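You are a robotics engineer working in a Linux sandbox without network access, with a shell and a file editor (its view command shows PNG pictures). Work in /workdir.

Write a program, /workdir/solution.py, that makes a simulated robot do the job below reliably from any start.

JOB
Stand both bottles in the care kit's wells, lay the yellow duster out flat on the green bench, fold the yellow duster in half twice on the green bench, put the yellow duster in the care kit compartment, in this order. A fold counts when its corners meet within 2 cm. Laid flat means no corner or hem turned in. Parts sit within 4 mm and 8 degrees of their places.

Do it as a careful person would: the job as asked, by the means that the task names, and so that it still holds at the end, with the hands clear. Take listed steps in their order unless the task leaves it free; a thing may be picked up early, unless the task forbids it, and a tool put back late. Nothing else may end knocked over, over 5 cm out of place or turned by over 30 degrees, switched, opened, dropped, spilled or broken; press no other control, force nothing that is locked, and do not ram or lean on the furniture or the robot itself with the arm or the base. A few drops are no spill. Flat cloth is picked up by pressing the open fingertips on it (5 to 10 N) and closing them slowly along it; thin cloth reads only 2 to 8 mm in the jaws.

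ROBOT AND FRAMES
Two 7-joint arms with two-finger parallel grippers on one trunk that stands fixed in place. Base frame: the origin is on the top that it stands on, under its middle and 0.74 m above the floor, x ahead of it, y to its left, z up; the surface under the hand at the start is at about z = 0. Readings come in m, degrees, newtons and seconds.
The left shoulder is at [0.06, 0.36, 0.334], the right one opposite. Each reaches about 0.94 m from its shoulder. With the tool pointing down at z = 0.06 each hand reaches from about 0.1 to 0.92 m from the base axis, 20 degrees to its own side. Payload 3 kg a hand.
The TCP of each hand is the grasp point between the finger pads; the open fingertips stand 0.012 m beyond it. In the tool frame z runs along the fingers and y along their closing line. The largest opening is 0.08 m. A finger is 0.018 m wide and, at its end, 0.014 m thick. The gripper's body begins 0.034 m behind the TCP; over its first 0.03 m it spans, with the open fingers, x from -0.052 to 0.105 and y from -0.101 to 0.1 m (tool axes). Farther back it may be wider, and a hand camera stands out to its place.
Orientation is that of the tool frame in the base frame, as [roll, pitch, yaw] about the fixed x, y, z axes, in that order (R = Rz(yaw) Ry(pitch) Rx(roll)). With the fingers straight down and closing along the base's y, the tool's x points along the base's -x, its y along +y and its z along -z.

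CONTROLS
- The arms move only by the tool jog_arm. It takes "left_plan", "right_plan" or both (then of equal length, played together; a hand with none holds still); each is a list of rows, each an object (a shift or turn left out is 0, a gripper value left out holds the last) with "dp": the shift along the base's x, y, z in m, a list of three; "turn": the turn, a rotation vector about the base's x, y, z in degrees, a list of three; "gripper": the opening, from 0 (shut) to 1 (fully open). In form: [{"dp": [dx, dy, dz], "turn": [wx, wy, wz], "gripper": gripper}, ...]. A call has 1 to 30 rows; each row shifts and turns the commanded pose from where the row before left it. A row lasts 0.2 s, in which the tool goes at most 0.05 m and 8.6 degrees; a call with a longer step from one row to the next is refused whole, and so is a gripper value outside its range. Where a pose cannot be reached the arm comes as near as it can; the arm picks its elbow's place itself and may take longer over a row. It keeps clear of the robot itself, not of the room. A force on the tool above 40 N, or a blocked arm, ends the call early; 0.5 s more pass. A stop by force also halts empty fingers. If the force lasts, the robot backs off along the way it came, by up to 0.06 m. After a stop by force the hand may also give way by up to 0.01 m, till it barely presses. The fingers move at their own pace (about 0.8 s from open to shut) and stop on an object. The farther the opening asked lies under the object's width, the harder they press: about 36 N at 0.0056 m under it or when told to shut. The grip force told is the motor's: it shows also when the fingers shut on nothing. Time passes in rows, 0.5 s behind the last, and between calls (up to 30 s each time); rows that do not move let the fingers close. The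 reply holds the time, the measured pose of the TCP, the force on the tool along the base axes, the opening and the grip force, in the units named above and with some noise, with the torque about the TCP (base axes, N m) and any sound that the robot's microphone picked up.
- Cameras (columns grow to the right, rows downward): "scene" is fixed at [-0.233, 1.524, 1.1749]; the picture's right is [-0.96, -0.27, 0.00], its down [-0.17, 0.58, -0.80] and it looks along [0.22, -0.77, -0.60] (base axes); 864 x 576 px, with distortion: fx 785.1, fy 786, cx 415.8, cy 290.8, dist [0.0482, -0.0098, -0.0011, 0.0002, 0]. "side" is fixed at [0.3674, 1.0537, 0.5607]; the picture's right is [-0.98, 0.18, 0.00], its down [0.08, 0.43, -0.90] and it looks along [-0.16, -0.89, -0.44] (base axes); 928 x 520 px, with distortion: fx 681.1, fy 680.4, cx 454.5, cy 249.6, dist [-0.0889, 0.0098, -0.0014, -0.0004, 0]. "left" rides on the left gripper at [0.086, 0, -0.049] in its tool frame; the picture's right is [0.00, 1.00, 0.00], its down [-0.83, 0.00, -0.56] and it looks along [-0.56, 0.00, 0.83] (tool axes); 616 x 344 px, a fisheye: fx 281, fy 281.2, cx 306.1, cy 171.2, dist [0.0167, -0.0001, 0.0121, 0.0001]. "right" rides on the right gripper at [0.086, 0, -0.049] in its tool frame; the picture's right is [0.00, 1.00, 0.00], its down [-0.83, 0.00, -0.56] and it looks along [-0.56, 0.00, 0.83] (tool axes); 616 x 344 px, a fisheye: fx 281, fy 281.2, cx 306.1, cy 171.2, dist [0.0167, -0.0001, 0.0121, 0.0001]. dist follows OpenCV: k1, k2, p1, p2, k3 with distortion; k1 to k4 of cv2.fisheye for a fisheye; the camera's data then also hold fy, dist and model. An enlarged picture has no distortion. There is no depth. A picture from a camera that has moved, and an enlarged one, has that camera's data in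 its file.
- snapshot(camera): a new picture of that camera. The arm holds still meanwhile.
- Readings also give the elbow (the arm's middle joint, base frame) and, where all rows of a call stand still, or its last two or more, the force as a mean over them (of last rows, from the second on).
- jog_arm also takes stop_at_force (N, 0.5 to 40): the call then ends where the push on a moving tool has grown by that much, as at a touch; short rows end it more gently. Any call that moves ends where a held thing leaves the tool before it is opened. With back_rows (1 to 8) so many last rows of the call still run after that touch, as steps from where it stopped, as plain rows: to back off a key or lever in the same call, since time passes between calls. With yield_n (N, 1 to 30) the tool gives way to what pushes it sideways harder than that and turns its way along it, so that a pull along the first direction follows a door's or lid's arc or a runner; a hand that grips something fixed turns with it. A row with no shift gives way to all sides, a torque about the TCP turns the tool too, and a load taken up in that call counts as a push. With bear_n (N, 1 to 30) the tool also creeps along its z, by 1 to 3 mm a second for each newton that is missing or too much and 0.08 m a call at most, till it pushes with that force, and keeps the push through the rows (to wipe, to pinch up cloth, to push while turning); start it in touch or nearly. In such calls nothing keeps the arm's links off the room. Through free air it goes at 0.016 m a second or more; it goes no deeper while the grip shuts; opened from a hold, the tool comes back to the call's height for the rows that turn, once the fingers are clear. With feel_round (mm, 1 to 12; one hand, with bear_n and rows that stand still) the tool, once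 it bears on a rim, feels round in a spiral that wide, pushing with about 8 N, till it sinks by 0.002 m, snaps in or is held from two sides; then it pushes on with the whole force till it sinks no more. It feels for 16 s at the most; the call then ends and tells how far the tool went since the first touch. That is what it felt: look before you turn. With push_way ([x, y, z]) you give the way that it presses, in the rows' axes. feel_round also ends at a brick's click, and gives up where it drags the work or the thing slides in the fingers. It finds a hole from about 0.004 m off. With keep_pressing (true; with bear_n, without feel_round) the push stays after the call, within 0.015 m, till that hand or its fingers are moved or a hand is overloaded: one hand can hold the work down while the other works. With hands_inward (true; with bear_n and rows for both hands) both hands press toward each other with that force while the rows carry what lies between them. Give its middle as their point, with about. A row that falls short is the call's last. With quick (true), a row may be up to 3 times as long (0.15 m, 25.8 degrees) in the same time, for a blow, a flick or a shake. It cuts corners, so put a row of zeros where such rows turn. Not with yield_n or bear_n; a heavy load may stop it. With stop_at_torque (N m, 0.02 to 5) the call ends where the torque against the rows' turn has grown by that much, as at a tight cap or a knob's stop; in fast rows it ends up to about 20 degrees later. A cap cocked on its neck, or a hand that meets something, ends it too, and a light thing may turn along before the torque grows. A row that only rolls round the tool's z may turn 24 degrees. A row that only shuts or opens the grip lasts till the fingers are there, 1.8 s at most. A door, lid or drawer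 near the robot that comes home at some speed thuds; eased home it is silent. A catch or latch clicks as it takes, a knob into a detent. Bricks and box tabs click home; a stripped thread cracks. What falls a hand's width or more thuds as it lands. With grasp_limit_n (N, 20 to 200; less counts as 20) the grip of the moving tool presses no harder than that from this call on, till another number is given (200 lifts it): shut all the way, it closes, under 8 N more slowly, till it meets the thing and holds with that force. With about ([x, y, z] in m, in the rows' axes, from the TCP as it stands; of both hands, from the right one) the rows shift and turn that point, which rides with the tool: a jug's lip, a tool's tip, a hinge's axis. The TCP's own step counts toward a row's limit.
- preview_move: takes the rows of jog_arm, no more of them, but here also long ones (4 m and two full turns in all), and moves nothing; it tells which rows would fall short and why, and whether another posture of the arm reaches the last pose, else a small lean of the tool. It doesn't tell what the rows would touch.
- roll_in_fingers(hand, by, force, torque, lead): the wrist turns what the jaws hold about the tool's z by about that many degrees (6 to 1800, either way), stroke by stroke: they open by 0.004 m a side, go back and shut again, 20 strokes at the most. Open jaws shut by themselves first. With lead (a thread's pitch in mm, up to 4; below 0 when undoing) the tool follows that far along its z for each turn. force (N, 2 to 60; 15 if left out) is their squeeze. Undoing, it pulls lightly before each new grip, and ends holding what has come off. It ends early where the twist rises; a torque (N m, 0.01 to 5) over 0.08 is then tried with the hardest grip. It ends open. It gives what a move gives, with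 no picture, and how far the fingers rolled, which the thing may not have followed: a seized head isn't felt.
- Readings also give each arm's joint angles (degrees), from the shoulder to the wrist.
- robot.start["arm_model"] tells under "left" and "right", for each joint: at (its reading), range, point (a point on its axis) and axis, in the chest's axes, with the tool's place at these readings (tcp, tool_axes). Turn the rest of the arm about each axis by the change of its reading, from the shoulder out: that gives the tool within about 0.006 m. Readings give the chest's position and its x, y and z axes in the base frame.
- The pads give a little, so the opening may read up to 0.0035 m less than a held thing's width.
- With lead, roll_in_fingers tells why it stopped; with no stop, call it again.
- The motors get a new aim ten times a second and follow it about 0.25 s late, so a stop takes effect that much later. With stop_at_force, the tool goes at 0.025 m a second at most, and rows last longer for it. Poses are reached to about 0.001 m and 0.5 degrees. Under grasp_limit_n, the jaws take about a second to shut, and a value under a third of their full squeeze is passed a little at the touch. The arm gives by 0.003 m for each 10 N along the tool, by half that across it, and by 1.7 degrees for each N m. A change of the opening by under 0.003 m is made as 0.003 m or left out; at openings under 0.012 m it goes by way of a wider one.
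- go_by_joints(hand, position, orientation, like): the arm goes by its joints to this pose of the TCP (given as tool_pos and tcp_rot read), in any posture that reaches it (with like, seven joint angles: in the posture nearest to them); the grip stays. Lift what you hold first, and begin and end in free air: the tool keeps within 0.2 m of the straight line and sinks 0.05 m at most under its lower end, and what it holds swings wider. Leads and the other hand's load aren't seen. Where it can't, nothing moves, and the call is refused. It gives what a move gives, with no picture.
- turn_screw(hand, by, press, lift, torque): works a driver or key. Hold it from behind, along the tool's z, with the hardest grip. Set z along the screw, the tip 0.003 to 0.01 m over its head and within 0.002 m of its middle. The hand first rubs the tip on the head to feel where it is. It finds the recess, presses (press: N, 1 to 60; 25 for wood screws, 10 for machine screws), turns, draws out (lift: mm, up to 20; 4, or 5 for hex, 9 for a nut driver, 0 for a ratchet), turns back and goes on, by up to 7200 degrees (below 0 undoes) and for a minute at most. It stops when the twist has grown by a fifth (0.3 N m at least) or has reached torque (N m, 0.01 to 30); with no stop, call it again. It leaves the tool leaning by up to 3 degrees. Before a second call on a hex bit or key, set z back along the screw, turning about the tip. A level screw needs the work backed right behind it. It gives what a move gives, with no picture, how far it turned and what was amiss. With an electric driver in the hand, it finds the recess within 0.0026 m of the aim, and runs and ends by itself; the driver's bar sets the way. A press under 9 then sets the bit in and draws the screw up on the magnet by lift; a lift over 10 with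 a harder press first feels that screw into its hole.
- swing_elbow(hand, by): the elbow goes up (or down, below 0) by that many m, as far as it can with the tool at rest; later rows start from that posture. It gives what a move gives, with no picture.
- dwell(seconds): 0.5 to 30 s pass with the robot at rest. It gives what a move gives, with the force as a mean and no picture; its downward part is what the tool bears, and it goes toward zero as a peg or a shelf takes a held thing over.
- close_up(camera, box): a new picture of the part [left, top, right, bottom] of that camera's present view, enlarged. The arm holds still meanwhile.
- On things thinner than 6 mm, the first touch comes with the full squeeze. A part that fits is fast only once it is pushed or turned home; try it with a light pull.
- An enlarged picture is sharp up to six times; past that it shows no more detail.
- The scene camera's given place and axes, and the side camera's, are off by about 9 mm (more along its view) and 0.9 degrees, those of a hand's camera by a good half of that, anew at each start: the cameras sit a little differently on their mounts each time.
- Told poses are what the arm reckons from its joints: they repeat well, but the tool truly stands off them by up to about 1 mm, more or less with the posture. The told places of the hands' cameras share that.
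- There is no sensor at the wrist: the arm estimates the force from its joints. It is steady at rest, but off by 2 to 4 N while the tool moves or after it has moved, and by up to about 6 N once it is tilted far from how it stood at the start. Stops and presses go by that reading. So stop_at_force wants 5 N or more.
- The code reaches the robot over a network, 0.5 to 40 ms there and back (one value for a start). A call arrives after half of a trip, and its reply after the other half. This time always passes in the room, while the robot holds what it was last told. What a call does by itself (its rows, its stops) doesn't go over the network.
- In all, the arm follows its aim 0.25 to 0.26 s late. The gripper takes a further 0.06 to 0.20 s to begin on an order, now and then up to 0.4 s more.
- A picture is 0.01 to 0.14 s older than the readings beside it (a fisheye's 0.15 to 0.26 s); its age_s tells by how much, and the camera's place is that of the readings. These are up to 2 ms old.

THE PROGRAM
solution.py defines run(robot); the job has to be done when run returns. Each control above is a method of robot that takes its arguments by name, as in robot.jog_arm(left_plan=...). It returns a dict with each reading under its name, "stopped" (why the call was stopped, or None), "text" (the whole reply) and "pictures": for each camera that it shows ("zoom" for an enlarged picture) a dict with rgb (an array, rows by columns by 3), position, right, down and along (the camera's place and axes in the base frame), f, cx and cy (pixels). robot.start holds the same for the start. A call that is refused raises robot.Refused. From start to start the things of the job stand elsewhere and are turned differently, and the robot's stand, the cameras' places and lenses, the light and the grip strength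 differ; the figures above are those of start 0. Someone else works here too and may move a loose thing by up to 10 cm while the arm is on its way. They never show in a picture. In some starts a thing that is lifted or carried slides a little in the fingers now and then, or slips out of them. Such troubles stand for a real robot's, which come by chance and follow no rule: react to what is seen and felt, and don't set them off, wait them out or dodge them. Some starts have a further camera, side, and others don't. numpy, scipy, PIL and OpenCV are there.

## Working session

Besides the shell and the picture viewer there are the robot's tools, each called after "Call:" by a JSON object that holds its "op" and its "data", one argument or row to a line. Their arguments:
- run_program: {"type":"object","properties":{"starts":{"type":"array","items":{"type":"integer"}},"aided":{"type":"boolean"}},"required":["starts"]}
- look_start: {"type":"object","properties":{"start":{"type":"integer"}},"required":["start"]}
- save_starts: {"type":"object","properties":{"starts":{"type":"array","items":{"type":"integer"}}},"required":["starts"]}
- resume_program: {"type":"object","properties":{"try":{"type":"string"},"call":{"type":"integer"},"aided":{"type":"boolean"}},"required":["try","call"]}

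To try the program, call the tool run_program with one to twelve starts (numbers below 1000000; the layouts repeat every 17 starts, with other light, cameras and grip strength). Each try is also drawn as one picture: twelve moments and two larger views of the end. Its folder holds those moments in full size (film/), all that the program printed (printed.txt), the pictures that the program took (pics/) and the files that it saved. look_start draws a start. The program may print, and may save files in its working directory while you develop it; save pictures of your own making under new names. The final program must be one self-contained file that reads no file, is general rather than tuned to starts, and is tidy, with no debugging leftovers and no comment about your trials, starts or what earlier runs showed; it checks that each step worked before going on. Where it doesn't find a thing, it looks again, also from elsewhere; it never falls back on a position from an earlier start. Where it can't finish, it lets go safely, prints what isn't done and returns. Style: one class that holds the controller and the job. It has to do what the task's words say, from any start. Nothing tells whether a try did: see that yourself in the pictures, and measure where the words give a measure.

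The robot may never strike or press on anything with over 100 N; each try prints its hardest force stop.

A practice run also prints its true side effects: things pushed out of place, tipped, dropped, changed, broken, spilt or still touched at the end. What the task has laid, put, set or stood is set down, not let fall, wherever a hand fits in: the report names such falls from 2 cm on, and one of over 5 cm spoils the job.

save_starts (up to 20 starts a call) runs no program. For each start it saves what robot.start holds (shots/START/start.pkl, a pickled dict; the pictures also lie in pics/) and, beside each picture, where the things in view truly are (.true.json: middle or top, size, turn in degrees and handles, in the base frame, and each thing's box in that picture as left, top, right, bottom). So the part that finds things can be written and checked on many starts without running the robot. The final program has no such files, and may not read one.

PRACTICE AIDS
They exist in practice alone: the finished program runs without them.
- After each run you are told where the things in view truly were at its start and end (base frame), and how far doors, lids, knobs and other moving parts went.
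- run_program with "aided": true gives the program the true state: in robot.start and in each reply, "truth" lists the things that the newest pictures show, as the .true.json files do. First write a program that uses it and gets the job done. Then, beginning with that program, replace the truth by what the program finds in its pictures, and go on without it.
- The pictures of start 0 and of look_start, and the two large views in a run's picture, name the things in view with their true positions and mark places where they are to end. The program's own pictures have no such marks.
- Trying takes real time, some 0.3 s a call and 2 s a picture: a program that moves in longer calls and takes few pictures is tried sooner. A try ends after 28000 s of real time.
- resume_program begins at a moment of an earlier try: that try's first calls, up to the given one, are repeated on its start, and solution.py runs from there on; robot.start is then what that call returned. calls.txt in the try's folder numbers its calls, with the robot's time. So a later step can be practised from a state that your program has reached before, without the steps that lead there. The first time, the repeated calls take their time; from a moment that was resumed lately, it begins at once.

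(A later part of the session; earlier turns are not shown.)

```bash
cd /workdir; cat src/50_duster.py src/70_fold.py src/80_stow.py
```

```text
    # ------------------------------------------------------------------ seeing the duster

    def see_duster(self):
        """The duster's outline as seen from above; looks again, also from elsewhere, if it isn't seen whole."""
        targets = [self.duster_place, self.duster_place, (0.38, 0.3), (0.38, -0.1), self.kit[:2], (0.3, 0.1)]
        for attempt in range(8):
            target = np.array(targets[attempt % len(targets)])
            hand = LEFT if target[1] > -0.08 else RIGHT
            view = self.look_at(hand, raised(target, 0.0), 0.46 + 0.03 * min(attempt, 2), 0, 310 + 16 * min(attempt, 2))
            mask = self.cloth_mask(view, 0.001)
            if not mask.any():
                continue
            outline = max(cv2.findContours(mask, cv2.RETR_EXTERNAL, cv2.CHAIN_APPROX_NONE)[0], key=len)
            outline = MAP_ORIGIN + 0.001 * outline[:, 0, ::-1]
            self.duster_place = middle = (outline.min(axis=0) + outline.max(axis=0)) / 2
            beyond = outline + 0.006 * (outline - middle) / np.linalg.norm(outline - middle, axis=1, keepdims=True)
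            if sampled(view, view['smooth'], raised(beyond, 0.0))[:, 3].min() > 0.5:
                self.map_bench([view])
                return self.described(view, outline)
            targets.insert(attempt + 1, middle)
        raise Trouble('the duster is not to be seen')

    def described(self, view, outline):
        """The duster's measures, from its outline and from the shading within it.

        Its frame is the least rectangle around it; its quad follows the edges near each corner of that.
        """
        area = cv2.contourArea(outline.astype(np.float32), True)
        outline = outline if area > 0 else outline[::-1]
        outline = np.mean([np.roll(outline, shift, axis=0) for shift in (-1, 0, 1)], axis=0)
        length = np.cumsum(np.linalg.norm(outline - np.roll(outline, 1, axis=0), axis=1))
        steps = np.arange(0, length[-1], 0.002)
        outline = np.column_stack([np.interp(steps, length, column, period=length[-1]) for column in outline.T])
        colours = view['smooth'][..., :3]
        shading = np.linalg.norm(blurred(colours, 0.5) - blurred(colours, 2.5), axis=2)
        view['shading'] = (shading / np.linalg.norm(colours, axis=2).clip(0.05)).astype(np.float32)
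        frame = cv2.boxPoints(cv2.minAreaRect(outline.astype(np.float32))).astype(float)
        frame = frame if cv2.contourArea(frame.astype(np.float32), True) > 0 else frame[::-1]
        size = np.sort(np.linalg.norm(frame[:2] - frame[1:3], axis=1))
        quad = np.zeros((4, 2))
        for index, point in enumerate(frame):
            sides = unit(frame[[index - 1, index - 3]] - point)
            local = (outline - point) @ sides.T
            bands = [local[(np.abs(local[:, 1 - axis] - 0.035) < 0.02) & (local[:, axis] < 0.04), axis] for axis in (0, 1)]
            quad[index] = point + np.array([np.median(band) if len(band) else 0.04 for band in bands]) @ sides
        edges = np.roll(quad, -1, axis=0) - quad
        depth = np.min([(outline - start) @ across(unit(edge)) for start, edge in zip(quad, edges)], axis=0)
        u, v = np.meshgrid(*[np.linspace(0.025, 0.975, 200)] * 2, indexing='ij')
        points = np.dstack([(1 - u) * (1 - v), u * (1 - v), u * v, (1 - u) * v]) @ quad
        light = sampled(view, np.log(colours[..., :2].mean(axis=2) + 0.02), raised(points, 0.002))
        return dict(view=view, outline=outline, area=abs(area) / DUSTER ** 2, fill=abs(area) / size.prod(), frame=frame,
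                    size=size, middle=frame.mean(axis=0), quad=quad, sides=np.linalg.norm(edges, axis=1),
                    missing=np.linalg.norm(outline[:, None] - quad, axis=2).min(axis=0), waviness=np.abs(depth).max(),
                    relief=np.abs(blurred(light, 1.5) - blurred(light, 9)).max(), corners=self.corners_of(view, outline))

    @staticmethod
    def corners_of(view, outline):
        """The convex corners of an outline, which runs anticlockwise with points 2 mm apart.

        A corner's merit, and that of its hems, is the log odds of its being the duster's own rather than a fold:
        a fold is rounded, and so is shaded differently from the cloth beside it.
        """
        count = len(outline)
        before, after = (np.roll(outline, shift, axis=0) - outline for shift in (8, -8))
        angles = (np.degrees(np.arctan2(*before.T[::-1]) - np.arctan2(*after.T[::-1]))) % 360
        inward = unit(np.roll(outline, -3, axis=0) - np.roll(outline, 3, axis=0))[:, None, ::-1] * [-1, 1]
        bands = sampled(view, np.log(view['smooth'][..., :2].clip(0.02)).mean(axis=2),
                        raised(outline[:, None] + inward * np.array([[2, 3, 4, 12, 15, 18]]).T / 1000, 0.002))
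        rounding = np.abs(bands[:, :3].mean(axis=1) - bands[:, 3:].mean(axis=1))
        corners = []
        for index in np.flatnonzero((angles < 135) & (angles <= np.min(
                [np.roll(angles, shift) for shift in range(-7, 8)], axis=0))):
            lines, runs, shades = [], [], []
            for way in (1, -1):
                points = outline[(index + way * np.arange(3, count // 2)) % count]
                run = 8
                while run < min(len(points), 160):
                    off = (points[:run] - points[0]) @ across(unit(points[run] - points[0]))
                    bend = unit(points[run] - points[run - 5]) @ unit(points[run - 5] - points[max(run - 25, 0)])
                    if np.abs(off).max() > 0.002 + 0.00008 * run or bend < 0.8:
                        break
                    run += 1
                near = points[:int(np.clip(run - 3, 6, 25))]
                direction = np.linalg.svd(near - near.mean(axis=0))[2][0]
                lines.append((near.mean(axis=0), direction * np.sign(direction @ (near[-1] - near[0]))))
                runs.append(points[max(run - 3, 0)])
                shades.append([rounding[(index + way * np.arange(6, end)) % count].mean() for end in (22, run)])
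            (first, along), (second, back) = lines
            angle = (bearing(back) - bearing(along)) % 360
            point = outline[index]
            if 30 < angle < 150:
                point = first + along * ((second - first) @ across(back)) / (along @ across(back))
            blunt = np.linalg.norm(outline - point, axis=1).min()
            near, whole = np.transpose(shades)
            corners.append(dict(tip=outline[index], point=point if blunt < 0.012 else outline[index],
                                merit=-0.9 * np.log(near.sum() + 0.003) - 0.04 * abs(angle - 90) - 1.5,
                                hems=-0.55 * np.log(whole + 0.003) - 200 * blunt - 0.7, sides=(along, back), ends=runs,
                                runs=np.linalg.norm(np.array(runs) - point, axis=1)))
        return corners

    @staticmethod
    def shading_at(duster, points):
        return sampled(duster['view'], duster['view']['shading'], raised(points, 0.002))

    @staticmethod
    def curling_corners(duster):
        """The two corners on the diagonal that crosses the twill's ribs, which are the ones that curl."""
        count, cell, view = 320, 0.0005, duster['view']
        weave = top_view(view, np.log(view['rgb'][..., :2].mean(axis=2) + 4), duster['middle'] - count * cell / 2,
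                         (count, count), cell, 0.002)
        power = np.abs(np.fft.fft2((weave - blurred(weave, 8)) * np.outer(*[np.hanning(count)] * 2))) ** 2
        waves = grid(*[np.fft.fftfreq(count, cell)] * 2)
        ribs = np.abs(np.linalg.norm(waves, axis=1) * TWILL - 1) < 0.2
        return max((duster['quad'][first::2] for first in (0, 1)), key=lambda pair: power.ravel()[
            ribs & (np.abs(unit(waves) @ unit(pair[1] - pair[0])) > 0.98)].max())

    # ------------------------------------------------------------------ folding the duster

    @staticmethod
    def fold_stops(length, ground):
        """Stops on which two halves that hang this long are trailed down briskly, so that their hems don't turn under."""
        travel = 1.25 * length + 0.05
        return [(short, height + ground) for short, height in (
            (travel, length + 0.045), (travel, length + 0.016), (travel - 0.07, length - 0.02),
            (travel - 0.13, length - 0.07), (0.057, 0.03), (0.025, 0.012), (0, 0.004))]

    def trail_down(self, legs, forward, release):
        """Lays the hanging halves down, and lets go by (ahead, rise, opening) steps that sweep the crease over."""
        if (self.move({**legs[0], 'step': 0.02}, {'rows': 3}, *legs[1:-1], step=0.1, quick=True)
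                and self.move(legs[-1], {'rows': 1}, step=0.02)):
            opened = [{hand: changed(pose, pose[:2] + forward * ahead, pose[2] + rise, opening=opening)
                       for hand, pose in legs[-1].items()} for ahead, rise, opening in release]
            self.move(*opened[:-1], {'rows': 2}, {**opened[-1], 'step': 0.01})
            self.move({hand: changed(pose, z=TRAVEL_HEIGHT) for hand, pose in opened[-1].items()})

    @staticmethod
    def astride(middle, forward, z, pitch, tip=0.0, opening=0.0):
        """Both hands at the long edges of a strip that runs forward, their wrists leaning apart and tipped forward."""
        return {hand: tipped(pose_of(middle + SIDE[hand] * ASTRIDE / 2 * across(forward), z, bearing(forward) - 90 * SIDE[hand],
                                     pitch, opening=opening), forward, tip) for hand in HANDS}

    def lack_at(self, leg, shifts):
        """By how much the arms lack room with a leg shifted by each of these steps."""
        tracks = {hand: changed(np.tile(pose, (len(shifts), 1)), pose[:2] + shifts) for hand, pose in leg.items()}
        return np.maximum(0.012 - self.pair_margins(tracks), 0)

    def strip_place(self):
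        """Where the duster, folded once and lying along x, leaves the arms room for the second fold."""
        middles = grid(np.arange(0.34, 0.44, 0.01), np.arange(-0.02, 0.22, 0.01))
        patch = grid(*[np.linspace(-1, 1, 9)] * 2) * [DUSTER / 2, DUSTER / 4]
        lack = (self.lack_at(self.astride(np.zeros(2), heading(0), 0.014, -18, opening=WIDE_PINCH), middles)
                + np.maximum(0.06 - self.ground_room(middles[:, None] + patch).min(axis=1), 0))
        return middles[np.argmin(np.linalg.norm(middles - (0.41, 0.03), axis=1) + 10 * lack)]

    def fold_once(self, duster):
        """Lifts the duster along its middle, so that its halves hang side by side, and trails them down as one.

        The corner that curls is kept away from the bench in both folds where that can be.
        Returns the direction from the open edge to the crease.
        """
        middle, stops = self.strip_place(), self.fold_stops((duster['size'].mean() - PINCH) / 2, 2 * LAYER)
        ways, courses, curling = [], [], self.curling_corners(duster) - duster['middle']
        for turns, angle in itertools.product(range(4), (90, 270)):
            corners, forward = np.roll(duster['quad'], turns, axis=0), heading(angle)
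            ends = np.array([corners[:2].mean(axis=0), corners[2:].mean(axis=0)])
            ahead = -across(unit(ends[1] - ends[0]))
            turn, points = wrapped(angle - bearing(ahead)), ends + 0.018 * unit(ends[::-1] - ends) - 0.002 * ahead
            beneath = curling[np.argmax(curling @ ahead)]
            if abs(turn) < 135:
                path = self.path_to(middle + forward * (DUSTER / 4 - PINCH / 2), forward, stops)
                near_kit = np.maximum(0.04 - self.off_kit(path[0][:2] + np.outer(np.linspace(-0.5, 0.5, 9), [DUSTER, 0])), 0)
                poses = [pose_of(point, 0.014, bearing(ahead) - 90, opening=PINCH) for point in points]
                cost = abs(turn) / 60 + 100 * near_kit.max() + 4 * (beneath @ self.laid < 0) + 12 * (turned(beneath, turn)[0] < 0)
                ways.append((cost, self.carry_tracks(poses, turn, path, np.linalg.norm(points[0] - points[1])), [0, 0]))
                courses.append(forward)
        index, legs = self.approach(self.plans_for(ways), 3 * WORST_COST)
        if not legs:
            raise Trouble('the flat duster is out of reach')
        log('RES fold1', middle, courses[index], 'curling', curling + duster['middle'], 'laid', self.laid, ways[index][0])
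        if self.pinch(legs[0], 0.016) and self.move(*shut(legs[1:3]), step=0.012) and self.move(*shut(legs[3:5]), step=0.025):
            self.duster_place = middle
            legs = self.stretched(shut(legs[5:]), np.linalg.norm(self.aim[LEFT][:2] - self.aim[RIGHT][:2]) + 0.02)
            self.trail_down(legs, courses[index], ((0.008, 0, 0.02), (0.018, 0, 0.04), (0.028, 0, 0.056), (0.04, 0.003, 0.056)))
        self.drop_cloth()
        return courses[index]

    def plan_landing(self, middle, stops):
        """The direction, and the legs, on which both hands have most room to trail the twice folded duster down."""
        ends, plans = grid(np.arange(0.38, 0.54, 0.01), np.arange(-0.1, 0.29, 0.02)), []
        patch = grid(np.linspace(-stops[0][0] - 0.02, SWEEP, 8), np.linspace(-0.27, 0.27, 5) * DUSTER)
        for angle in range(-30, 31, 10):
            forward = heading(angle)
            points = self.path_to(np.zeros(2), forward, [*stops, (-SWEEP, stops[-1][1])])
            lacks = [self.lack_at(self.astride(point[:2], forward, point[2], -12, 12), ends) for point in points[1:]]
            crowded = np.maximum(0.03 - self.ground_room(ends[:, None] + turned(patch, angle)).min(axis=1), 0)
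            costs = 100 * (sum(lacks) + 4 * (lacks[-1] + crowded)) + 2 * np.linalg.norm(ends - middle, axis=1) + abs(angle) / 100
            plans.append((costs.min(), forward, ends[np.argmin(costs)]))
        cost, forward, end = min(plans, key=lambda plan: plan[0])
        log('RES landing', round(cost, 1), forward, end)
        return forward, [self.astride(point[:2], forward, point[2], -12, 12) for point in self.path_to(end, forward, stops)]

    def fold_again(self, strip, crease):
        """Lifts the strip across its middle, and trails both halves down away from the robot.

        Returns the direction from the four corners to the corner where the creases meet.
        """
        by_y = strip['quad'][np.argsort(-strip['quad'][:, 1])]
        edges = np.array([by_y[:2].mean(axis=0), by_y[2:].mean(axis=0)])
        ahead = -across(unit(edges[0] - edges[1]))
        middle = edges.mean(axis=0) + 0.005 * (crease - ahead)
        poses = self.astride(middle, ahead, 0.014, -18, opening=WIDE_PINCH)
        forward, legs = self.plan_landing(middle, self.fold_stops((strip['size'][1] - WIDE_PINCH) / 2, 4 * LAYER))
        self.note(poses, 0)
        if not self.feasible([poses, *legs], 0.015):
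            raise Trouble('there is no room for the second fold')
        low, high = ({hand: changed(pose, z=z, opening=0.0) for hand, pose in poses.items()} for z in (0.11, legs[0][LEFT][2]))
        if (self.travel(self.above(poses, 0.05)) and self.pinch(poses, 0.016, depth=0.004)
                and self.move({**low, 'step': 0.012}, high, legs[0], step=0.02)):
            self.duster_place = (legs[-1][LEFT][:2] + legs[-1][RIGHT][:2]) / 2 - 0.04 * forward
            self.trail_down(legs[1:], forward, ((0.006, 0, 0.024), (SWEEP, 0.002, 0.024)))
        self.drop_cloth()
        return unit(forward + np.sign(crease[1]) * across(forward))

    def corner_gap(self, duster, toward, layers):
        """How far apart the corners of so many layers lie, seen from close by, at the duster's corner in this direction.

        They show as tips of the outline, or by their hems within it; for each that hides, a little is added.
        """
        corner = max(duster['frame'], key=lambda point: point @ toward)
        point, count, cell = corner + 0.015 * unit(duster['middle'] - corner), 400, 0.0003
        distance = 0.2 if self.off_kit(point) > 0.05 else 0.24
        view = self.look_at(LEFT if point[1] > 0 else RIGHT, raised(point, 0.005), distance, None, 200)
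        self.note_close(view, point, duster)
        yellow, light = (top_view(view, image, point - count * cell / 2, (count, count), cell, 0.003)
                         for image in (view['yellow'], np.log(view['rgb'][..., :2].mean(axis=2) + 4)))
        mask = cv2.morphologyEx((yellow > 0.5).astype(np.uint8), cv2.MORPH_OPEN, disc(1))
        near = np.hypot(*np.indices(mask.shape) - count / 2) * cell < 0.04
        depth = cv2.distanceTransform(mask, cv2.DIST_L2, 3) * cell * near
        if depth.max() < 0.015:
            return DUSTER
        outline = max(cv2.findContours(mask, cv2.RETR_EXTERNAL, cv2.CHAIN_APPROX_NONE)[0], key=len)
        points = cell * (cv2.approxPolyDP(outline, 2.2, True)[:, 0, ::-1] - count / 2)
        before, after = points - np.roll(points, 1, axis=0), np.roll(points, -1, axis=0) - points
        sharp = (angle_between(unit(before), unit(after)) > 32) & (np.linalg.norm(points, axis=1) < 0.05)
        hidden = max(layers - np.sum(sharp & (dot(before[:, ::-1] * [-1, 1], after) > 0)), 0)
        lines = line_strength(light)
        inset = depth[lines > 3.2 * np.median(lines[depth > 0.008])].max(initial=0)
        log('RES tips', layers - hidden, round(span_of(points[sharp]) * 1000, 1), round(inset * 1000, 1))
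        return max(span_of(points[sharp]) + 0.0015 * hidden, 1.3 * inset - 0.002)

    def allowed_gap(self):
        """How far apart corners may seem to lie: well within what a fold allows, while there is time to do better."""
        return np.interp(self.time_left() / ROUND_TIME, (1, 1.1, 3, 7), (DUSTER, 1.2 * FOLD_GAP, FOLD_GAP, 0.85 * FOLD_GAP))

    def is_folded_once(self, strip, crease):
        """Whether the duster is a neat strip, with its corners together at both ends."""
        log('RES strip', strip['size'], round(strip['fill'], 3))
        along = unit(max(strip['frame'][1:3] - strip['frame'][:2], key=np.linalg.norm))
        return (np.abs(strip['size'] - [0.162, 0.321]).max() < 0.009 and strip['fill'] > 0.935
                and all(self.corner_gap(strip, way * along - crease, 2) < self.allowed_gap() for way in (1, -1)))

    @staticmethod
    def is_packet(duster):
        """Whether the duster has roughly the shape that two folds give it."""
        return 0.135 < duster['size'][0] and duster['size'][1] < 0.195 and duster['fill'] > 0.78

    def is_folded_twice(self, packet, closed):
        """Whether the duster is a neat square, with all four corners together."""
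        log('RES packet', packet['size'], round(packet['fill'], 3), round(packet['area'], 3))
        return (np.abs(packet['size'] - 0.165).max() < 0.011 and packet['fill'] > 0.91
                and self.corner_gap(packet, -closed, 4) < self.allowed_gap())

    def unfold(self, duster, toward):
        """Spreads a badly folded duster by the top layer alone, along a hem from its open corner in this direction."""
        if duster['fill'] < 0.8 or duster['size'][0] < 0.13:
            return
        quad = np.roll(duster['quad'], -np.argmax(duster['quad'] @ toward), axis=0)
        for end, beside in sorted([quad[[1, 3]], quad[[3, 1]]], key=lambda ends: -np.linalg.norm(ends[0] - quad[0])):
            along, inward = unit(end - quad[0]), unit(beside - quad[0])
            spots = [self.corner_spot(point + 0.008 * (way * along + inward), way * along, inward, ONE_LAYER, NARROW_PINCH)
                     for point, way in ((quad[0], 1), (end, -1))]
            if self.spread(spots, inward, 2 * WORST_COST):
                return

    # ------------------------------------------------------------------ putting the duster away

    def slide_way(self, packet, goal, turn):
        """The cost and the (x, y, turn) stops of a way on which the folded duster slides clear of everything."""
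        start, rim = packet['middle'], packet['frame'] - packet['middle']
        rim = np.concatenate([rim, rim / 3, (rim + np.roll(rim, 1, axis=0)) / 2])
        vias = grid(*(mean + np.arange(-5, 6) * 0.04 for mean in (start + goal) / 2), [0, turn / 2, turn])
        share = np.linspace(0, 1, 7)[:, None, None]
        first, last = np.append(start, 0), np.append(goal, turn)
        stops = np.concatenate([first + (vias - first) * share[:-1], vias + (last - vias) * share])
        angles = np.radians(stops[..., 2, None, None])
        points = stops[..., None, :2] + np.cos(angles) * rim + np.sin(angles) * rim[:, ::-1] * [-1, 1]
        room = self.ground_room(points).min(axis=-1)
        lack = np.maximum(0.015 - room, 0) + 0.1 * (room <= 0)
        costs = 100 * lack.sum(axis=0) + 2 * np.linalg.norm(np.diff(stops[..., :2], axis=0), axis=-1).sum(axis=0)
        return costs.min(), stops[::2, np.argmin(costs)]

    def stroke_plans(self, stops):
        """Yields the plans on which one hand slides the folded duster through as many of the stops as it can."""
        for count in range(len(stops), 1, -1):
            track = np.array([pose_of(stop[:2], 0.02, stop[2], opening=0.06) for stop in stops[:count]])
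            ways = [(0, [changed(track, yaw=track[:, 3] + angle)], [0]) for angle in range(0, 180, 20)]
            yield from (plan for plan in itertools.islice(self.plans_for(ways, 0.1), 2) if self.feasible(plan[2]))

    def slide(self, stops):
        """Presses open fingertips on the folded duster's middle and slides it through (x, y, turn) stops.

        Returns through how many degrees it was turned.
        """
        done = 0
        while done < len(stops) - 1:
            legs = self.approach(self.stroke_plans(stops[done:]), np.inf, len(stops))[1]
            touches = legs and self.press(legs[0], 0.025, 0.0008)
            if not touches:
                break
            (hand, pressed), = touches.items()
            self.move(*(self.above(leg, pressed[2] - self.touch_height(pressed)) for leg in legs[1:]), step=0.02)
            self.duster_place = self.aim[hand][:2]
            self.move({hand: changed(self.aim[hand], z=TRAVEL_HEIGHT)})
            done += len(legs) - 1
        return stops[done, 2]

    def entry(self, angle):
        """For the folded duster coming from this side of the kit: where its middle waits, where the drag ends,
        and by how much it brushes a bottle on the way."""
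        middle, outward = COMPARTMENT_MIDDLE - [0.012 * abs(np.sin(np.radians(angle))), 0], heading(angle)
        diamond = turned(SQUARE * DUSTER / 4, angle + 45)
        diamond = np.concatenate([diamond + (np.roll(diamond, 1, axis=0) - diamond) * share for share in (0, 0.25, 0.5, 0.75)])
        back = next(back for back in np.arange(0.15, 0.4, 0.005)
                    if (np.abs(middle + back * outward + diamond) - KIT_HALF).max(axis=1).min() > 0.032)
        ahead = min(0.085, *((COMPARTMENT_HALF - 0.025) / np.maximum(np.abs(outward), 0.01)))
        passing = min(abs((bottle['well'] - middle) @ across(outward)) - bottle['radius'] for bottle in BOTTLES.values())
        brush = max(0.115 - passing, 0) * (outward[0] > 0)
        return self.on_kit(middle + back * outward), self.on_kit(middle - ahead * outward), brush

    @staticmethod
    def drag_ways(tip, forward, end, cost=0.0):
        """Ways on which the jaws take the folded duster's closed corner and draw it over the kit's rim."""
        start = tip - BEAK * forward
        stops = ((start, 0.014, 0), (start + 0.015 * forward, 0.055, 0), (0.72 * start + 0.28 * end, 0.07, 0.5),
                 (0.5 * start + 0.5 * end, 0.07, 1), (end - 0.06 * forward, 0.065, 1), (end, 0.034, 1))
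        return [(cost + abs(twist) / 15, [np.array([
            pose_of(xy, z, bearing(forward) + twist * share, opening=0.078 if z < 0.02 else 0.03) for xy, z, share in stops])], [0])
            for twist in (0, -35, 35)]

    def plan_entry(self, packet, closed, barred):
        """The stops of the slide, the end of the drag and the side of the kit by which the duster gets into it.

        Sides near the barred ones are shunned.
        """
        ways, courses = [], []
        for angle, farther in itertools.product(range(60, 301, 15), (0.0, 0.08)):
            forward, (waiting, end, brush) = -heading(angle + self.kit[2]), self.entry(angle)
            waiting = waiting - farther * forward
            cost, stops = self.slide_way(packet, waiting, wrapped(bearing(forward) - bearing(closed)))
            if cost < 5:
                cost += (abs(wrapped(angle - 45, 90)) / 45 + 10 * farther + 150 * brush
                         + sum(max(40 - abs(angle - side), 0) for side in barred))
                ways += self.drag_ways(waiting + DUSTER / 8 ** 0.5 * forward, forward, end, cost)
                courses += [(stops, end, angle)] * 3
        for cost, index, legs in self.plans_for(ways, 0.02):
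            if self.feasible(legs):
                log('RES entry', round(cost, 1), courses[index][1:], index % 3, list(legs[0]))
                return courses[index]
        raise Trouble('there is no room to draw the duster into the care kit')

    def draw_in(self, tip, closed, end):
        """Takes the folded duster by its closed corner and draws it into the compartment. Returns whether it was tried."""
        plans = self.plans_for(self.drag_ways(tip, closed, end), 0.02)
        legs = self.approach((plan for plan in plans if self.feasible(plan[2], 0.005)), np.inf, 6)[1]
        if legs and self.pinch(legs[0], 0.012, depth=0.0):
            if self.move({**shut(legs)[1], 'step': 0.012}, *shut(legs[2:]), step=0.018):
                self.duster_place = self.on_kit(COMPARTMENT_MIDDLE)
        self.drop_cloth()
        return bool(legs)

    def overhang_of(self, packet):
        """How far the folded duster's middle, and its outline, lie beyond the compartment's walls."""
        return [(np.abs(turned(points - self.on_kit(COMPARTMENT_MIDDLE), -self.kit[2])) - COMPARTMENT_HALF).max()
                for points in (packet['middle'], packet['outline'])]

    def put_away(self, packet, closed):
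        """Slides the folded duster next to the kit, its closed corner first, and draws it into the compartment.

        Returns how far apart its corners are seen to lie there, or None if it has not got there in shape.
        """
        stops, end, side, kit, barred, allowed = None, None, None, self.kit, [], 0.002
        for _ in range(12):
            tip = max(packet['frame'], key=lambda corner: corner @ closed)
            closed = unit(tip - packet['middle'])
            middle, outline = self.overhang_of(packet)
            log('RES overhang', round(middle, 3), round(outline, 3), packet['size'], round(packet['fill'], 3))
            self.note(what='IN' if middle < -0.03 else 'WAY')
            if not self.is_packet(packet):
                return None
            if outline < allowed:
                return self.corner_gap(packet, -closed, 4)
            if middle < -0.03:
                allowed += 0.008
                turn = wrapped(self.kit[2] - bearing(packet['frame'][1] - packet['frame'][0]), 90)
                stops = np.linspace([*packet['middle'], 0], [*self.on_kit(COMPARTMENT_MIDDLE), turn], 3)
                closed = turned(closed, self.slide(stops))
            else:
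                self.check_kit()
                waits = (end is not None and np.linalg.norm(self.kit[:2] - kit[:2]) < 0.008
                         and closed @ unit(end - tip) > 0.93 and np.linalg.norm(packet['middle'] - stops[-1, :2]) < 0.03)
                if not (waits and self.draw_in(tip, closed, end)):
                    barred += [side] if waits else []
                    (stops, end, side), kit = self.plan_entry(packet, closed, barred), self.kit
                    closed = turned(closed, self.slide(stops))
            packet = self.see_duster()
            if self.off_kit(packet['middle']) < 0.05:
                self.follow_kit([packet['view']])
        return None
```

```bash
cd /workdir; cat tmp/off.py | cut -c1-220 | head -40; ls runs/076_start209 | head; ls runs/090_start352 | head -8; cat src/60_cloth.py
```

```text
import sys,os,pickle,glob,time,numpy as np,cv2
os.chdir('/workdir/tmp'); sys.path[:0]=['/workdir','/workdir/dev']
import solution; from solution import *
from fake import Fake
from mont import mont
def loadn(f):
    d=pickle.load(open(f,'rb')); sid=int(f.split('start')[1].split('/')[0])
    st=pickle.load(open(f'/workdir/shots/{sid if sid<20 else 0}/start.pkl','rb'))
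    j=Job(Spy(Fake(st))); j.trailing=None
    j.kit,j.bottles,j.walls,j.room,j.camera_error,j.bench_colour=d['kit'],d['bottles'],d['walls'],d['room'].astype(np.float32),d['err'],d['bench']
    j.robot.truth['yellow duster']=d['truth']
    v=d['view']; j.add_colours(v); v['smooth'][v['hidden'],3]=0
    m=j.cloth_mask(v,0.001); o=max(cv2.findContours(m,cv2.RETR_EXTERNAL,cv2.CHAIN_APPROX_NONE)[0],key=len); o=MAP_ORIGIN+0.001*o[:,0,::-1]
    j.duster=j.described(v,o)
    j.aim={h:j.resting(h) for h in HANDS}
    for h in HANDS:
        j.robot.r.s[h+'_tool_pos']=j.aim[h][:3].tolist(); j.robot.r.s[h+'_tcp_rot']=rotation_of(j.aim[h]).as_euler('xyz',degrees=True).tolist()
    j.raise_elbows=lambda:None; j.duster_place=j.duster['middle']
    return j,j.duster,d
c16_F10.pkl
c16_F11.pkl
calls.txt
film
film.png
log.txt
n01.jpg
n01.pkl
n02.jpg
n02.pkl
c23_F1a1.pkl
c23_F1a2.pkl
c25_F2a3.pkl
c25_F2b4.pkl
c32_F2a5.pkl
c32_F2b6.pkl
calls.txt
film

    # ------------------------------------------------------------------ handling the duster

    def off_kit(self, points):
        """How far points on the bench are from the kit."""
        return np.linalg.norm(np.maximum(np.abs(turned(points - self.kit[:2], -self.kit[2])) - KIT_HALF, 0), axis=-1)

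    def ground_room(self, points):
        """How far points on the bench are from anything that stands on it."""
        cells = np.clip(np.rint((points - MAP_ORIGIN) / MAP_CELL).astype(int), 0, np.array(MAP_SHAPE) - 1)
        return np.minimum(self.room[cells[..., 0], cells[..., 1]], self.off_kit(points))

    def place_for(self, size, wish):
        """The middle of a free patch of bench of this size (along x and y), as little beside the wished one as can be."""
        middles = grid([wish[0]], np.arange(-0.1, 0.3, 0.01))
        patch = grid(*(np.linspace(-length / 2, length / 2, 12) for length in size))
        room = self.ground_room(middles[:, None] + patch).min(axis=1)
        return middles[np.argmin(np.linalg.norm(middles - wish, axis=1) + 5 * np.maximum(0.06 - room, 0))]

    def touch_height(self, pose):
        """The TCP's height when the fingertips touch the bare bench, or the kit's floor."""
        inside = np.all(np.abs(turned(pose[:2] - self.kit[:2], -self.kit[2])) < KIT_HALF)
        return 0.012 * np.cos(np.radians(pose[4])) + 0.007 * abs(np.sin(np.radians(pose[4]))) + KIT_FLOOR * inside

    def above(self, poses, height):
        """These poses with the fingertips at a height over the ground."""
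        return {hand: changed(pose, z=self.touch_height(pose) + height) for hand, pose in poses.items()}

    def holds_cloth(self, hand):
        return self.aim[hand][6] < 0.01 and self.state[hand + '_opening'] > 0.0008

    def press(self, poses, clear, depth):
        """Lowers each hand from a clear height till it meets the cloth, and presses it in by depth.

        Returns the pressed poses. If a hand meets something higher than cloth, all go up again and there are none.
        """
        self.move(self.above(poses, clear))
        near, floor = self.above(poses, min(clear, 0.008)), self.above(poses, min(0.0003, 0.0028 - depth))
        for hand in poses:
            self.move({hand: near[hand], 'step': 0.005}, {hand: floor[hand], 'step': 0.002}, stop_at_force=7)
        log('touch', {h: round(self.measured(h)[2] - self.touch_height(poses[h]), 4) for h in poses})
        if any(self.measured(hand)[2] > self.touch_height(pose) + 0.015 for hand, pose in poses.items()):
            self.move({hand: changed(self.aim[hand], z=TRAVEL_HEIGHT) for hand in poses})
            return {}
        pressed = {hand: changed(pose, z=max(self.measured(hand)[2] - depth, pose[2])) for hand, pose in floor.items()}
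        self.move(pressed)
        return pressed

    def work_jaws(self, poses, openings, still=(0, 0)):
        """Takes pressed jaws through {hand: openings}; a finger on the side that still points to stays in place."""
        self.move(*({hand: changed(pose, pose[:2] + np.multiply(still, pose[6] - opening) / 2, opening=opening)
                     for (hand, pose), opening in zip(poses.items(), stage)}
                    for stage in zip(*map(openings.get, poses))), {'rows': 1})

    def pinch(self, poses, clear, readings=None, depth=0.0025):
        """Presses the open fingertips on the cloth and closes them. Returns whether all hands then hold cloth.

        A hand whose jaws read outside their range of readings wipes its pleat out and tries a wider or narrower one.
        """
        hands, readings = list(poses), dict(zip(poses, readings or [ANY_LAYERS] * 2))
        for attempt in range(3):
            pressed = self.press(poses, clear, depth)
            if not pressed:
                return False
            self.pinch_width.update({hand: pose[6] for hand, pose in poses.items()})
            openings = {hand: [*np.linspace(pose[6], 0.013, 3), 0.0] for hand, pose in poses.items()}
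            self.work_jaws(pressed, {hand: stages[1:] for hand, stages in openings.items()})
            for _ in range(3):
                self.move({hand: changed(self.aim[hand], z=self.aim[hand][2] + 0.002, opening=0.0) for hand in poses
                           if self.state['stopped'] or (self.state[hand + '_finger_force'] < 12
                                                        and self.state[hand + '_opening'] > 0.004)}, {'rows': 3})
            log('RES pinch', attempt, {h: (self.state[h + '_opening'], self.state[h + '_finger_force'], poses[h][[0, 1, 3, 4, 6]]) for h in poses})
            lack = {hand: np.sign(np.clip(reading, *readings[hand]) - reading)
                    for hand in poses for reading in [self.state[hand + '_opening']]}
            poses = {hand: changed(pose, opening=min(pose[6] + 0.007 * lack[hand], FULL_OPENING))
                     for hand, pose in poses.items() if lack[hand]}
            if attempt == 2 or not poses:
                break
            self.work_jaws({hand: pressed[hand] for hand in poses}, {hand: openings[hand][-2::-1] for hand in poses})
            self.move(self.above({hand: self.aim[hand] for hand in poses}, clear))
        return all(map(self.holds_cloth, hands))

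    def drop_cloth(self):
        """Lowers whatever cloth is held to the bench, opens the jaws and lifts the hands."""
        hands = [hand for hand in HANDS if self.aim[hand][6] == 0 or self.aim[hand][2] < 0.08]
        if hands:
            low, high = self.leaned({hand: [changed(self.aim[hand], z=z) for z in (0.024, TRAVEL_HEIGHT)] for hand in hands})
            self.move({hand: low[hand] for hand in hands if self.holds_cloth(hand) and self.aim[hand][2] > 0.04})
            opened = {hand: changed(self.aim[hand], opening=max(self.aim[hand][6], 0.04)) for hand in hands}
            self.move(opened, {'rows': 2}, {hand: changed(high[hand], opening=opened[hand][6]) for hand in hands})

    @staticmethod
    def carry_tracks(poses, turn, path, apart):
        """Tracks that lift the cloth at these poses, turn it, and take the middle of the hands along a path."""
        centre = np.mean([pose[:2] for pose in poses], axis=0)
        top = path[0][2]
        stops = [(centre + (path[0][:2] - centre) * share, z, share, None)
                 for share, z in ((0, 0.014), (0, 0.1), (0.33, 0.7 * top), (0.66, top), (1, top))]
        stops += [(point[:2], point[2], 1, apart) for point in path[1:]]
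        return [np.array([changed(pose, z=z, yaw=pose[3] + turn * share, xy=xy + turned(
            pose[:2] - centre if width is None else unit(pose[:2] - centre) * width / 2, turn * share))
            for xy, z, share, width in stops]) for pose in poses]

    @staticmethod
    def path_to(end, forward, stops):
        """The TCP's points at stops, each a distance short of the end and a height of the fingertips."""
        return [raised(end - forward * short, 0.012 + height) for short, height in stops]

    @staticmethod
    def glide(length, travel):
        """Stops on which cloth that hangs this long touches the bench on the move, and trails behind."""
        return [(travel, length + 0.05), (travel, length + 0.015), (travel - 0.09, length - 0.03), (0.33 * travel, 0.45 * length)]

    def stretched(self, legs, widest):
        """Draws the hands apart till the cloth is taut. Returns the legs with the hands that far apart."""
        line = self.aim[LEFT][:2] - self.aim[RIGHT][:2]
        wider = unit(line) * np.clip((widest - np.linalg.norm(line)) / 2, 0.003, 0.06)
        self.move({hand: changed(self.aim[hand], xy=self.aim[hand][:2] + SIDE[hand] * wider) for hand in HANDS},
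                  step=0.003, stop_at_force=6)
        apart = np.linalg.norm(self.aim[LEFT][:2] - self.aim[RIGHT][:2]) - 0.004
        log('RES stretch', round(np.linalg.norm(line), 3), round(apart, 3), self.state['left_wrist_force'], self.state['right_wrist_force'])
        return self.leaned({hand: [changed(leg[hand], xy=(leg[LEFT][:2] + leg[RIGHT][:2] + SIDE[hand] * apart * unit(line)) / 2)
                                   for leg in legs] for hand in HANDS}, SMOOTH)

    # ------------------------------------------------------------------ laying the duster flat

    @staticmethod
    def tip_spot(duster, tip):
        """A pinch across a tip of the outline: its pose, by how much its yaw may differ, and what the jaws may read."""
        outline = duster['outline']
        inward = unit(outline[np.linalg.norm(outline - tip, axis=1) < 0.05].mean(axis=0) - tip)
        return pose_of(tip + 0.018 * inward, 0.014, bearing(inward), opening=0.05), 35, ANY_LAYERS

    @staticmethod
    def corner_spot(point, along, inward, readings=ANY_LAYERS, width=PINCH):
        """A pinch in a corner, for carrying the hem that runs along from it."""
        return pose_of(point + (HEM_INSET + width / 2) * inward + (FINGER_HALF + 0.001) * along, 0.014,
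                       bearing(inward) - 90, opening=width), 0, readings

    def hang_out(self, spot):
        """Lifts the duster by one spot and trails it out along y, which brings a corner to its far end.

        Returns where the spot has come to lie, or None.
        """
        pose, play, _ = spot
        middle = self.place_for((0.16, 0.44), (0.4, 0.12))
        ends = [middle + 0.2 * forward for forward in np.array([[0, -1], [0, 1]])]
        paths = [self.path_to(end, unit(end - middle), self.glide(0.4, 0.5) + [(0.03, 0.05), (0, 0.012)]) for end in ends]
        ways = [(20 * np.maximum(0.1 - self.off_kit(path[0][:2]), 0), self.carry_tracks([pose], 0, path, None), [play])
                for path in paths]
        index, legs = self.approach(self.plans_for(ways), WORST_COST)
        if not legs:
            return None
        if self.pinch(legs[0], 0.03) and self.move(*shut(legs[1:])):
            self.duster_place = middle
        self.drop_cloth()
        return ends[index]

    def spread(self, spots, inward, limit=WORST_COST):
        """Lifts the duster by two spots, stretches it between the hands and trails it out along x.

        For a hem, inward is the direction from it into the cloth. Returns whether it was tried.
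        """
        poses, plays, readings = zip(*spots)
        line = poses[0][:2] - poses[1][:2]
        if inward is None:
            widest, ahead, stops = 0.39, 0.09, self.glide(0.2, 0.27) + [(0.02, 0.03), (0, 0.012)]
        else:
            widest, ahead, stops = 0.285, 0.05 - HEM_INSET, LANDING
        apart = np.clip(widest, np.linalg.norm(line), np.linalg.norm(line) + 0.05)
        ways, courses = [], []
        for angle, side, shift in itertools.product((0, 25, -25, 180, 155, 205), (90, -90), (0.035, 0, -0.035, -0.07)):
            turn, forward = wrapped(angle + side - bearing(line)), heading(angle)
            trails = inward is None or turned(inward, turn) @ forward < 0
            if trails and abs(turn) < 120 and abs(shift - 0.03 * forward[0]) < 0.07:
                middle = self.place_for((0.24, apart + 0.02), (0.39 + 0.01 * forward[0] + shift, 0.02))
                path = self.path_to(middle + ahead * forward, forward, stops)
                ways.append((abs(turn) / 90 + 30 * abs(shift) + 6 * abs(forward[1]),
                             self.carry_tracks(poses, turn, path, apart), plays))
                courses.append((middle, forward))
        index, legs = self.approach(self.plans_for(ways), limit)
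        if not legs:
            return False
        if self.pinch(legs[0], 0.012, readings=readings) and self.move(*shut(legs[1:5])):
            self.duster_place, self.laid = courses[index]
            legs = self.stretched(shut(legs[4:]), widest + 0.03)
            if inward is None:
                self.move(*legs[1:-1], {'rows': 1}, {**self.above(legs[-1], stops[-1][1]), 'step': 0.008}, step=0.035)
            elif self.move(legs[0]) and self.land(legs[1:]):
                openings = {hand: np.linspace(0, self.pinch_width[hand] + 0.002, 4)[1:] for hand in HANDS}
                self.work_jaws(self.press(legs[-1], 0.005, 0.002), openings, -self.laid)
        self.drop_cloth()
        return True

    def land(self, legs):
        """Lays the hanging duster down briskly, so that its hem flies back and doesn't turn under."""
        return (self.move({**legs[0], 'step': 0.04}, {'rows': 1}, *legs[1:-1], step=0.1, quick=True)
                and self.move({**self.above(legs[-1], 0.005), 'step': 0.008}))

    def tug(self, duster, second):
        """Presses the fingertips on the most pleated hem, or on the one opposite, and draws it outward.

        Returns whether it was tried.
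        """
        hems = [np.roll(duster['quad'], -index, axis=0) for index in range(4)]
        depths = np.array([np.linalg.norm(hem[2:].mean(axis=0) - hem[:2].mean(axis=0)) for hem in hems])
        shares = grid(np.linspace(0.05, 0.95, 30), np.linspace(0.04, 0.4, 90))
        pleats = [np.mean(self.shading_at(duster, hem[0] + shares @ (hem[[1, 3]] - hem[0])) ** 2) for hem in hems]
        index = (np.argmax(pleats * np.exp(-depths / 0.006)) + 2 * second) % 4
        ways, way = [], max(depths.max(), DUSTER - 0.01) - depths[index] + 0.035
        for cost, hem in ((0, hems[index]), (WORST_COST, hems[index - 2])):
            along = unit(hem[1] - hem[0])
            points = hem[:2] + 0.04 * np.array([along, -along]) + 0.008 * across(along)
            ways.append((cost, [np.array([pose_of(point - gone * across(along), 0.014, bearing(along) - 90, opening=0.05)
                                          for gone in (0, way)]) for point in points], [0, 0]))
        plans = (plan for plan in self.plans_for(ways, STEADY) if self.feasible(plan[2], 0.006))
        legs = self.approach(plans, 3 * WORST_COST)[1]
        if not legs:
            return False
        self.tugged = duster['area']
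        pressed = self.press(legs[0], 0.01, 0.0012)
        self.move({hand: changed(legs[1][hand], z=pose[2]) for hand, pose in pressed.items()}, {'rows': 1}, step=0.015)
        self.drop_cloth()
        return True

    def hem_options(self, duster):
        """(merit, two spots, direction into the cloth) of the hems by which the duster can be lifted.

        A merit is the log odds of having the duster's own hem and corners there, rather than folds.
        """
        options, outline, spread_out = [], duster['outline'], duster['area'] > 0.65
        layers = ANY_LAYERS if spread_out else ONE_LAYER

        def merit_of(corner, side):
            patch = corner['point'] + grid(*[np.arange(0.007, 0.06, 0.001)] * 2) @ np.array(corner['sides'])
            return corner['merit'] + corner['hems'][side] - spread_out * np.percentile(self.shading_at(duster, patch), 97) / 0.03

        def whole(along):
            return np.clip((np.ptp(duster['quad'] @ along) - np.ptp(duster['quad'] @ across(along))) / 0.02, -0.8, 0.8)

        for corner, side in itertools.product(duster['corners'], (0, 1)):
            along = unit(corner['ends'][side] - corner['point'])
            inward = across(along) * (1, -1)[side]
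            offsets = outline - corner['point']
            reach = np.where(np.abs(offsets @ inward) < 0.025 + 0.12 * offsets @ along, offsets @ along, 0)
            end, length = outline[np.argmax(reach)], reach.max()
            if corner['runs'][side] < 0.07 or not 0.22 < length < 0.335:
                continue
            spot, merit = self.corner_spot(corner['point'], along, corner['sides'][1 - side], layers), merit_of(corner, side)
            mate = min(duster['corners'], key=lambda other: np.linalg.norm(other['point'] - end))
            if np.linalg.norm(mate['point'] - end) < 0.03 and merit_of(mate, 1 - side) > -0.5 and length > 0.27:
                options.append((1.5 + (merit + merit_of(mate, 1 - side)) / 2 + spread_out * whole(along),
                                [spot, self.corner_spot(mate['point'], -along, mate['sides'][side], layers)], inward))
            elif not spread_out or merit > 0:
                options.append((merit - 9 * abs(length - 0.29) - spread_out, [spot, self.tip_spot(duster, end)], inward))
        if spread_out:
            options += [(1.5 - duster['missing'][[index, index - 1]].sum() / 0.02, *self.frame_hem(duster, index))
                        for index in range(4)]
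        return options

    def frame_hem(self, duster, index):
        """The two spots of the hem that ends at this corner of a spread duster, and the direction into the cloth."""
        frame, outline = duster['frame'][[index - 1, index]], duster['outline']
        along = unit(frame[1] - frame[0])
        nearest = [outline[np.argmin(np.linalg.norm(outline - point, axis=1))] for point in frame]
        return [self.corner_spot(point, way * along, across(along)) for point, way in zip(nearest, (1, -1))], across(along)

    def turn_out(self, anchor, forward):
        """Flips a hem or corner that lies turned back: one fingertip holds the cloth, the other pushes forward."""
        openings = np.linspace(0.008, FULL_OPENING, 10)
        track = np.array([pose_of(anchor + forward * opening / 2, 0.018, bearing(forward) - 90, opening=opening)
                          for opening in openings[[0, -1]]])
        legs = self.approach(self.plans_for([(0, [track], [0])], STEADY), 2 * WORST_COST)[1]
        for hand, pose in self.press(legs[0], 0.018, 0.002).items() if legs else ():
            self.move(*({hand: tipped(changed(pose, pose[:2] + forward * (opening - openings[0]) / 2, opening=opening), forward,
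                                      -np.degrees(0.0008 / (opening + 0.014)))} for opening in openings), {'rows': 2})
            self.move({hand: changed(self.aim[hand], z=TRAVEL_HEIGHT)})

    @staticmethod
    def is_flat(duster, leeway):
        """Whether the duster is a full, smooth square with straight hems and four sharp corners."""
        log('flat?', leeway, duster['sides'], duster['waviness'], duster['missing'], duster['relief'])
        return (DUSTER - duster['sides'].min() < min(0.007 * leeway, 0.011) and duster['waviness'] < 0.0052 * leeway
                and duster['missing'].max() < min(0.0072 * leeway, 0.009) and duster['relief'] < 0.11 * leeway ** 2)

    def touch_up(self, duster, tried):
        """Mends a nearly flat duster by a means that isn't yet in the list of those tried. Returns whether there was one.

        A turned corner is wiped out, and a pleat is tugged out.
        """
        if duster['area'] < 0.62 or duster['fill'] < 0.84:
            return False
        for index in np.argsort(-duster['missing']):
            corner, outward = duster['quad'][index], unit(duster['quad'][index] - duster['middle'])
            way = tuple(np.sign(turned(outward, 20)))
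            if 0.0072 <= duster['missing'][index] < 0.035 and way not in tried:
                tried.append(way)
                self.turn_out(corner - (2 * duster['missing'][index] + 0.03) * outward, outward)
                return True
        while duster['missing'].max() < 0.011 and tried.count('tug') < 2:
            tried.append('tug')
            if self.tug(duster, tried.count('tug') == 2 and duster['area'] < self.tugged + 0.018):
                return True
        return False

    def draw_home(self, duster):
        """Slides a spread duster by its leading edge to where both arms reach it well. Returns whether it lay far off."""
        shift = self.place_for((DUSTER, DUSTER), (0.39, 0.03)) - duster['middle']
        if duster['area'] < 0.73 or np.linalg.norm(shift) < 0.04:
            return False
        lead = duster['middle'] + 0.12 * unit(shift)
        self.slide(np.linspace([*lead, 0], [*(lead + 1.2 * shift), 0], 3))
        return True

    def take_out(self, duster):
        """Lifts the duster out of the compartment by its middle, if it lies there. Returns whether that was tried."""
        middle = self.on_kit(COMPARTMENT_MIDDLE)
        return (cv2.pointPolygonTest(duster['outline'].astype(np.float32), middle.tolist(), True) > 0.015
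                and self.hang_out((pose_of(middle, 0.014, self.kit[2], opening=0.05), 90, ANY_LAYERS)) is not None)

    def lay_flat(self):
        """Lifts the duster and trails it out, by ever better spots, till it lies flat.

        Hung by any spot it shows a corner, hung by that the opposite one, and spread by both a hem.
        """
        best, stalled, hangs, tried, held, leeway = 0.0, 0, 0, [], np.array([0.4, -0.5]), 1.0
        while self.time_left() > 0:
            duster = self.see_duster()
            if self.is_flat(duster, leeway):
                return duster
            leeway = min(leeway + 0.04 * (duster['area'] > 0.94), 1.5)
            if self.take_out(duster) or self.touch_up(duster, tried):
                continue
            tried = []
            best, stalled = (duster['area'], 0) if duster['area'] > min(best + 0.045, 0.73) else (best, stalled + 1)
            outline = duster['outline'][::2]
            apart = np.linalg.norm(outline[:, None] - outline, axis=2)
            tips = [self.tip_spot(duster, outline[index]) for index in np.unravel_index(np.argmax(apart), apart.shape)]
            options = [option for option in self.hem_options(duster) if option[0] > stalled - 0.3 or duster['area'] > 0.73]
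            options = sorted(options, key=lambda option: self.chance.normal(-option[0], 0.25))[:4]
            if hangs and apart.max() > 0.365 - 0.02 * hangs:
                options.append((0, tips, None))
            log('  merits', stalled, [round(o[0], 1) for o in options], np.round([c['merit'] for c in duster['corners']], 1))
            if stalled < 4 and (any(self.spread(*option[1:]) for option in options) or self.draw_home(duster)):
                hangs = 0
                continue
            corners = sorted(duster['corners'], key=lambda corner: -corner['merit'])
            spots = [self.tip_spot(duster, corner['tip']) for corner in corners
                     if corner['merit'] > 0.8 and min(corner['runs']) > 0.03]
            spots = (spots + sorted(tips, key=lambda spot: -np.linalg.norm(spot[0][:2] - held))) * (hangs < 4)
            ends = map(self.hang_out, spots + [self.tip_spot(duster, point) for point in self.chance.choice(outline, 6)])
            held = next((end for end in ends if end is not None), held)
            best, hangs = 0.0, hangs % 4 + 1
        raise Trouble('the duster does not lie flat')
```

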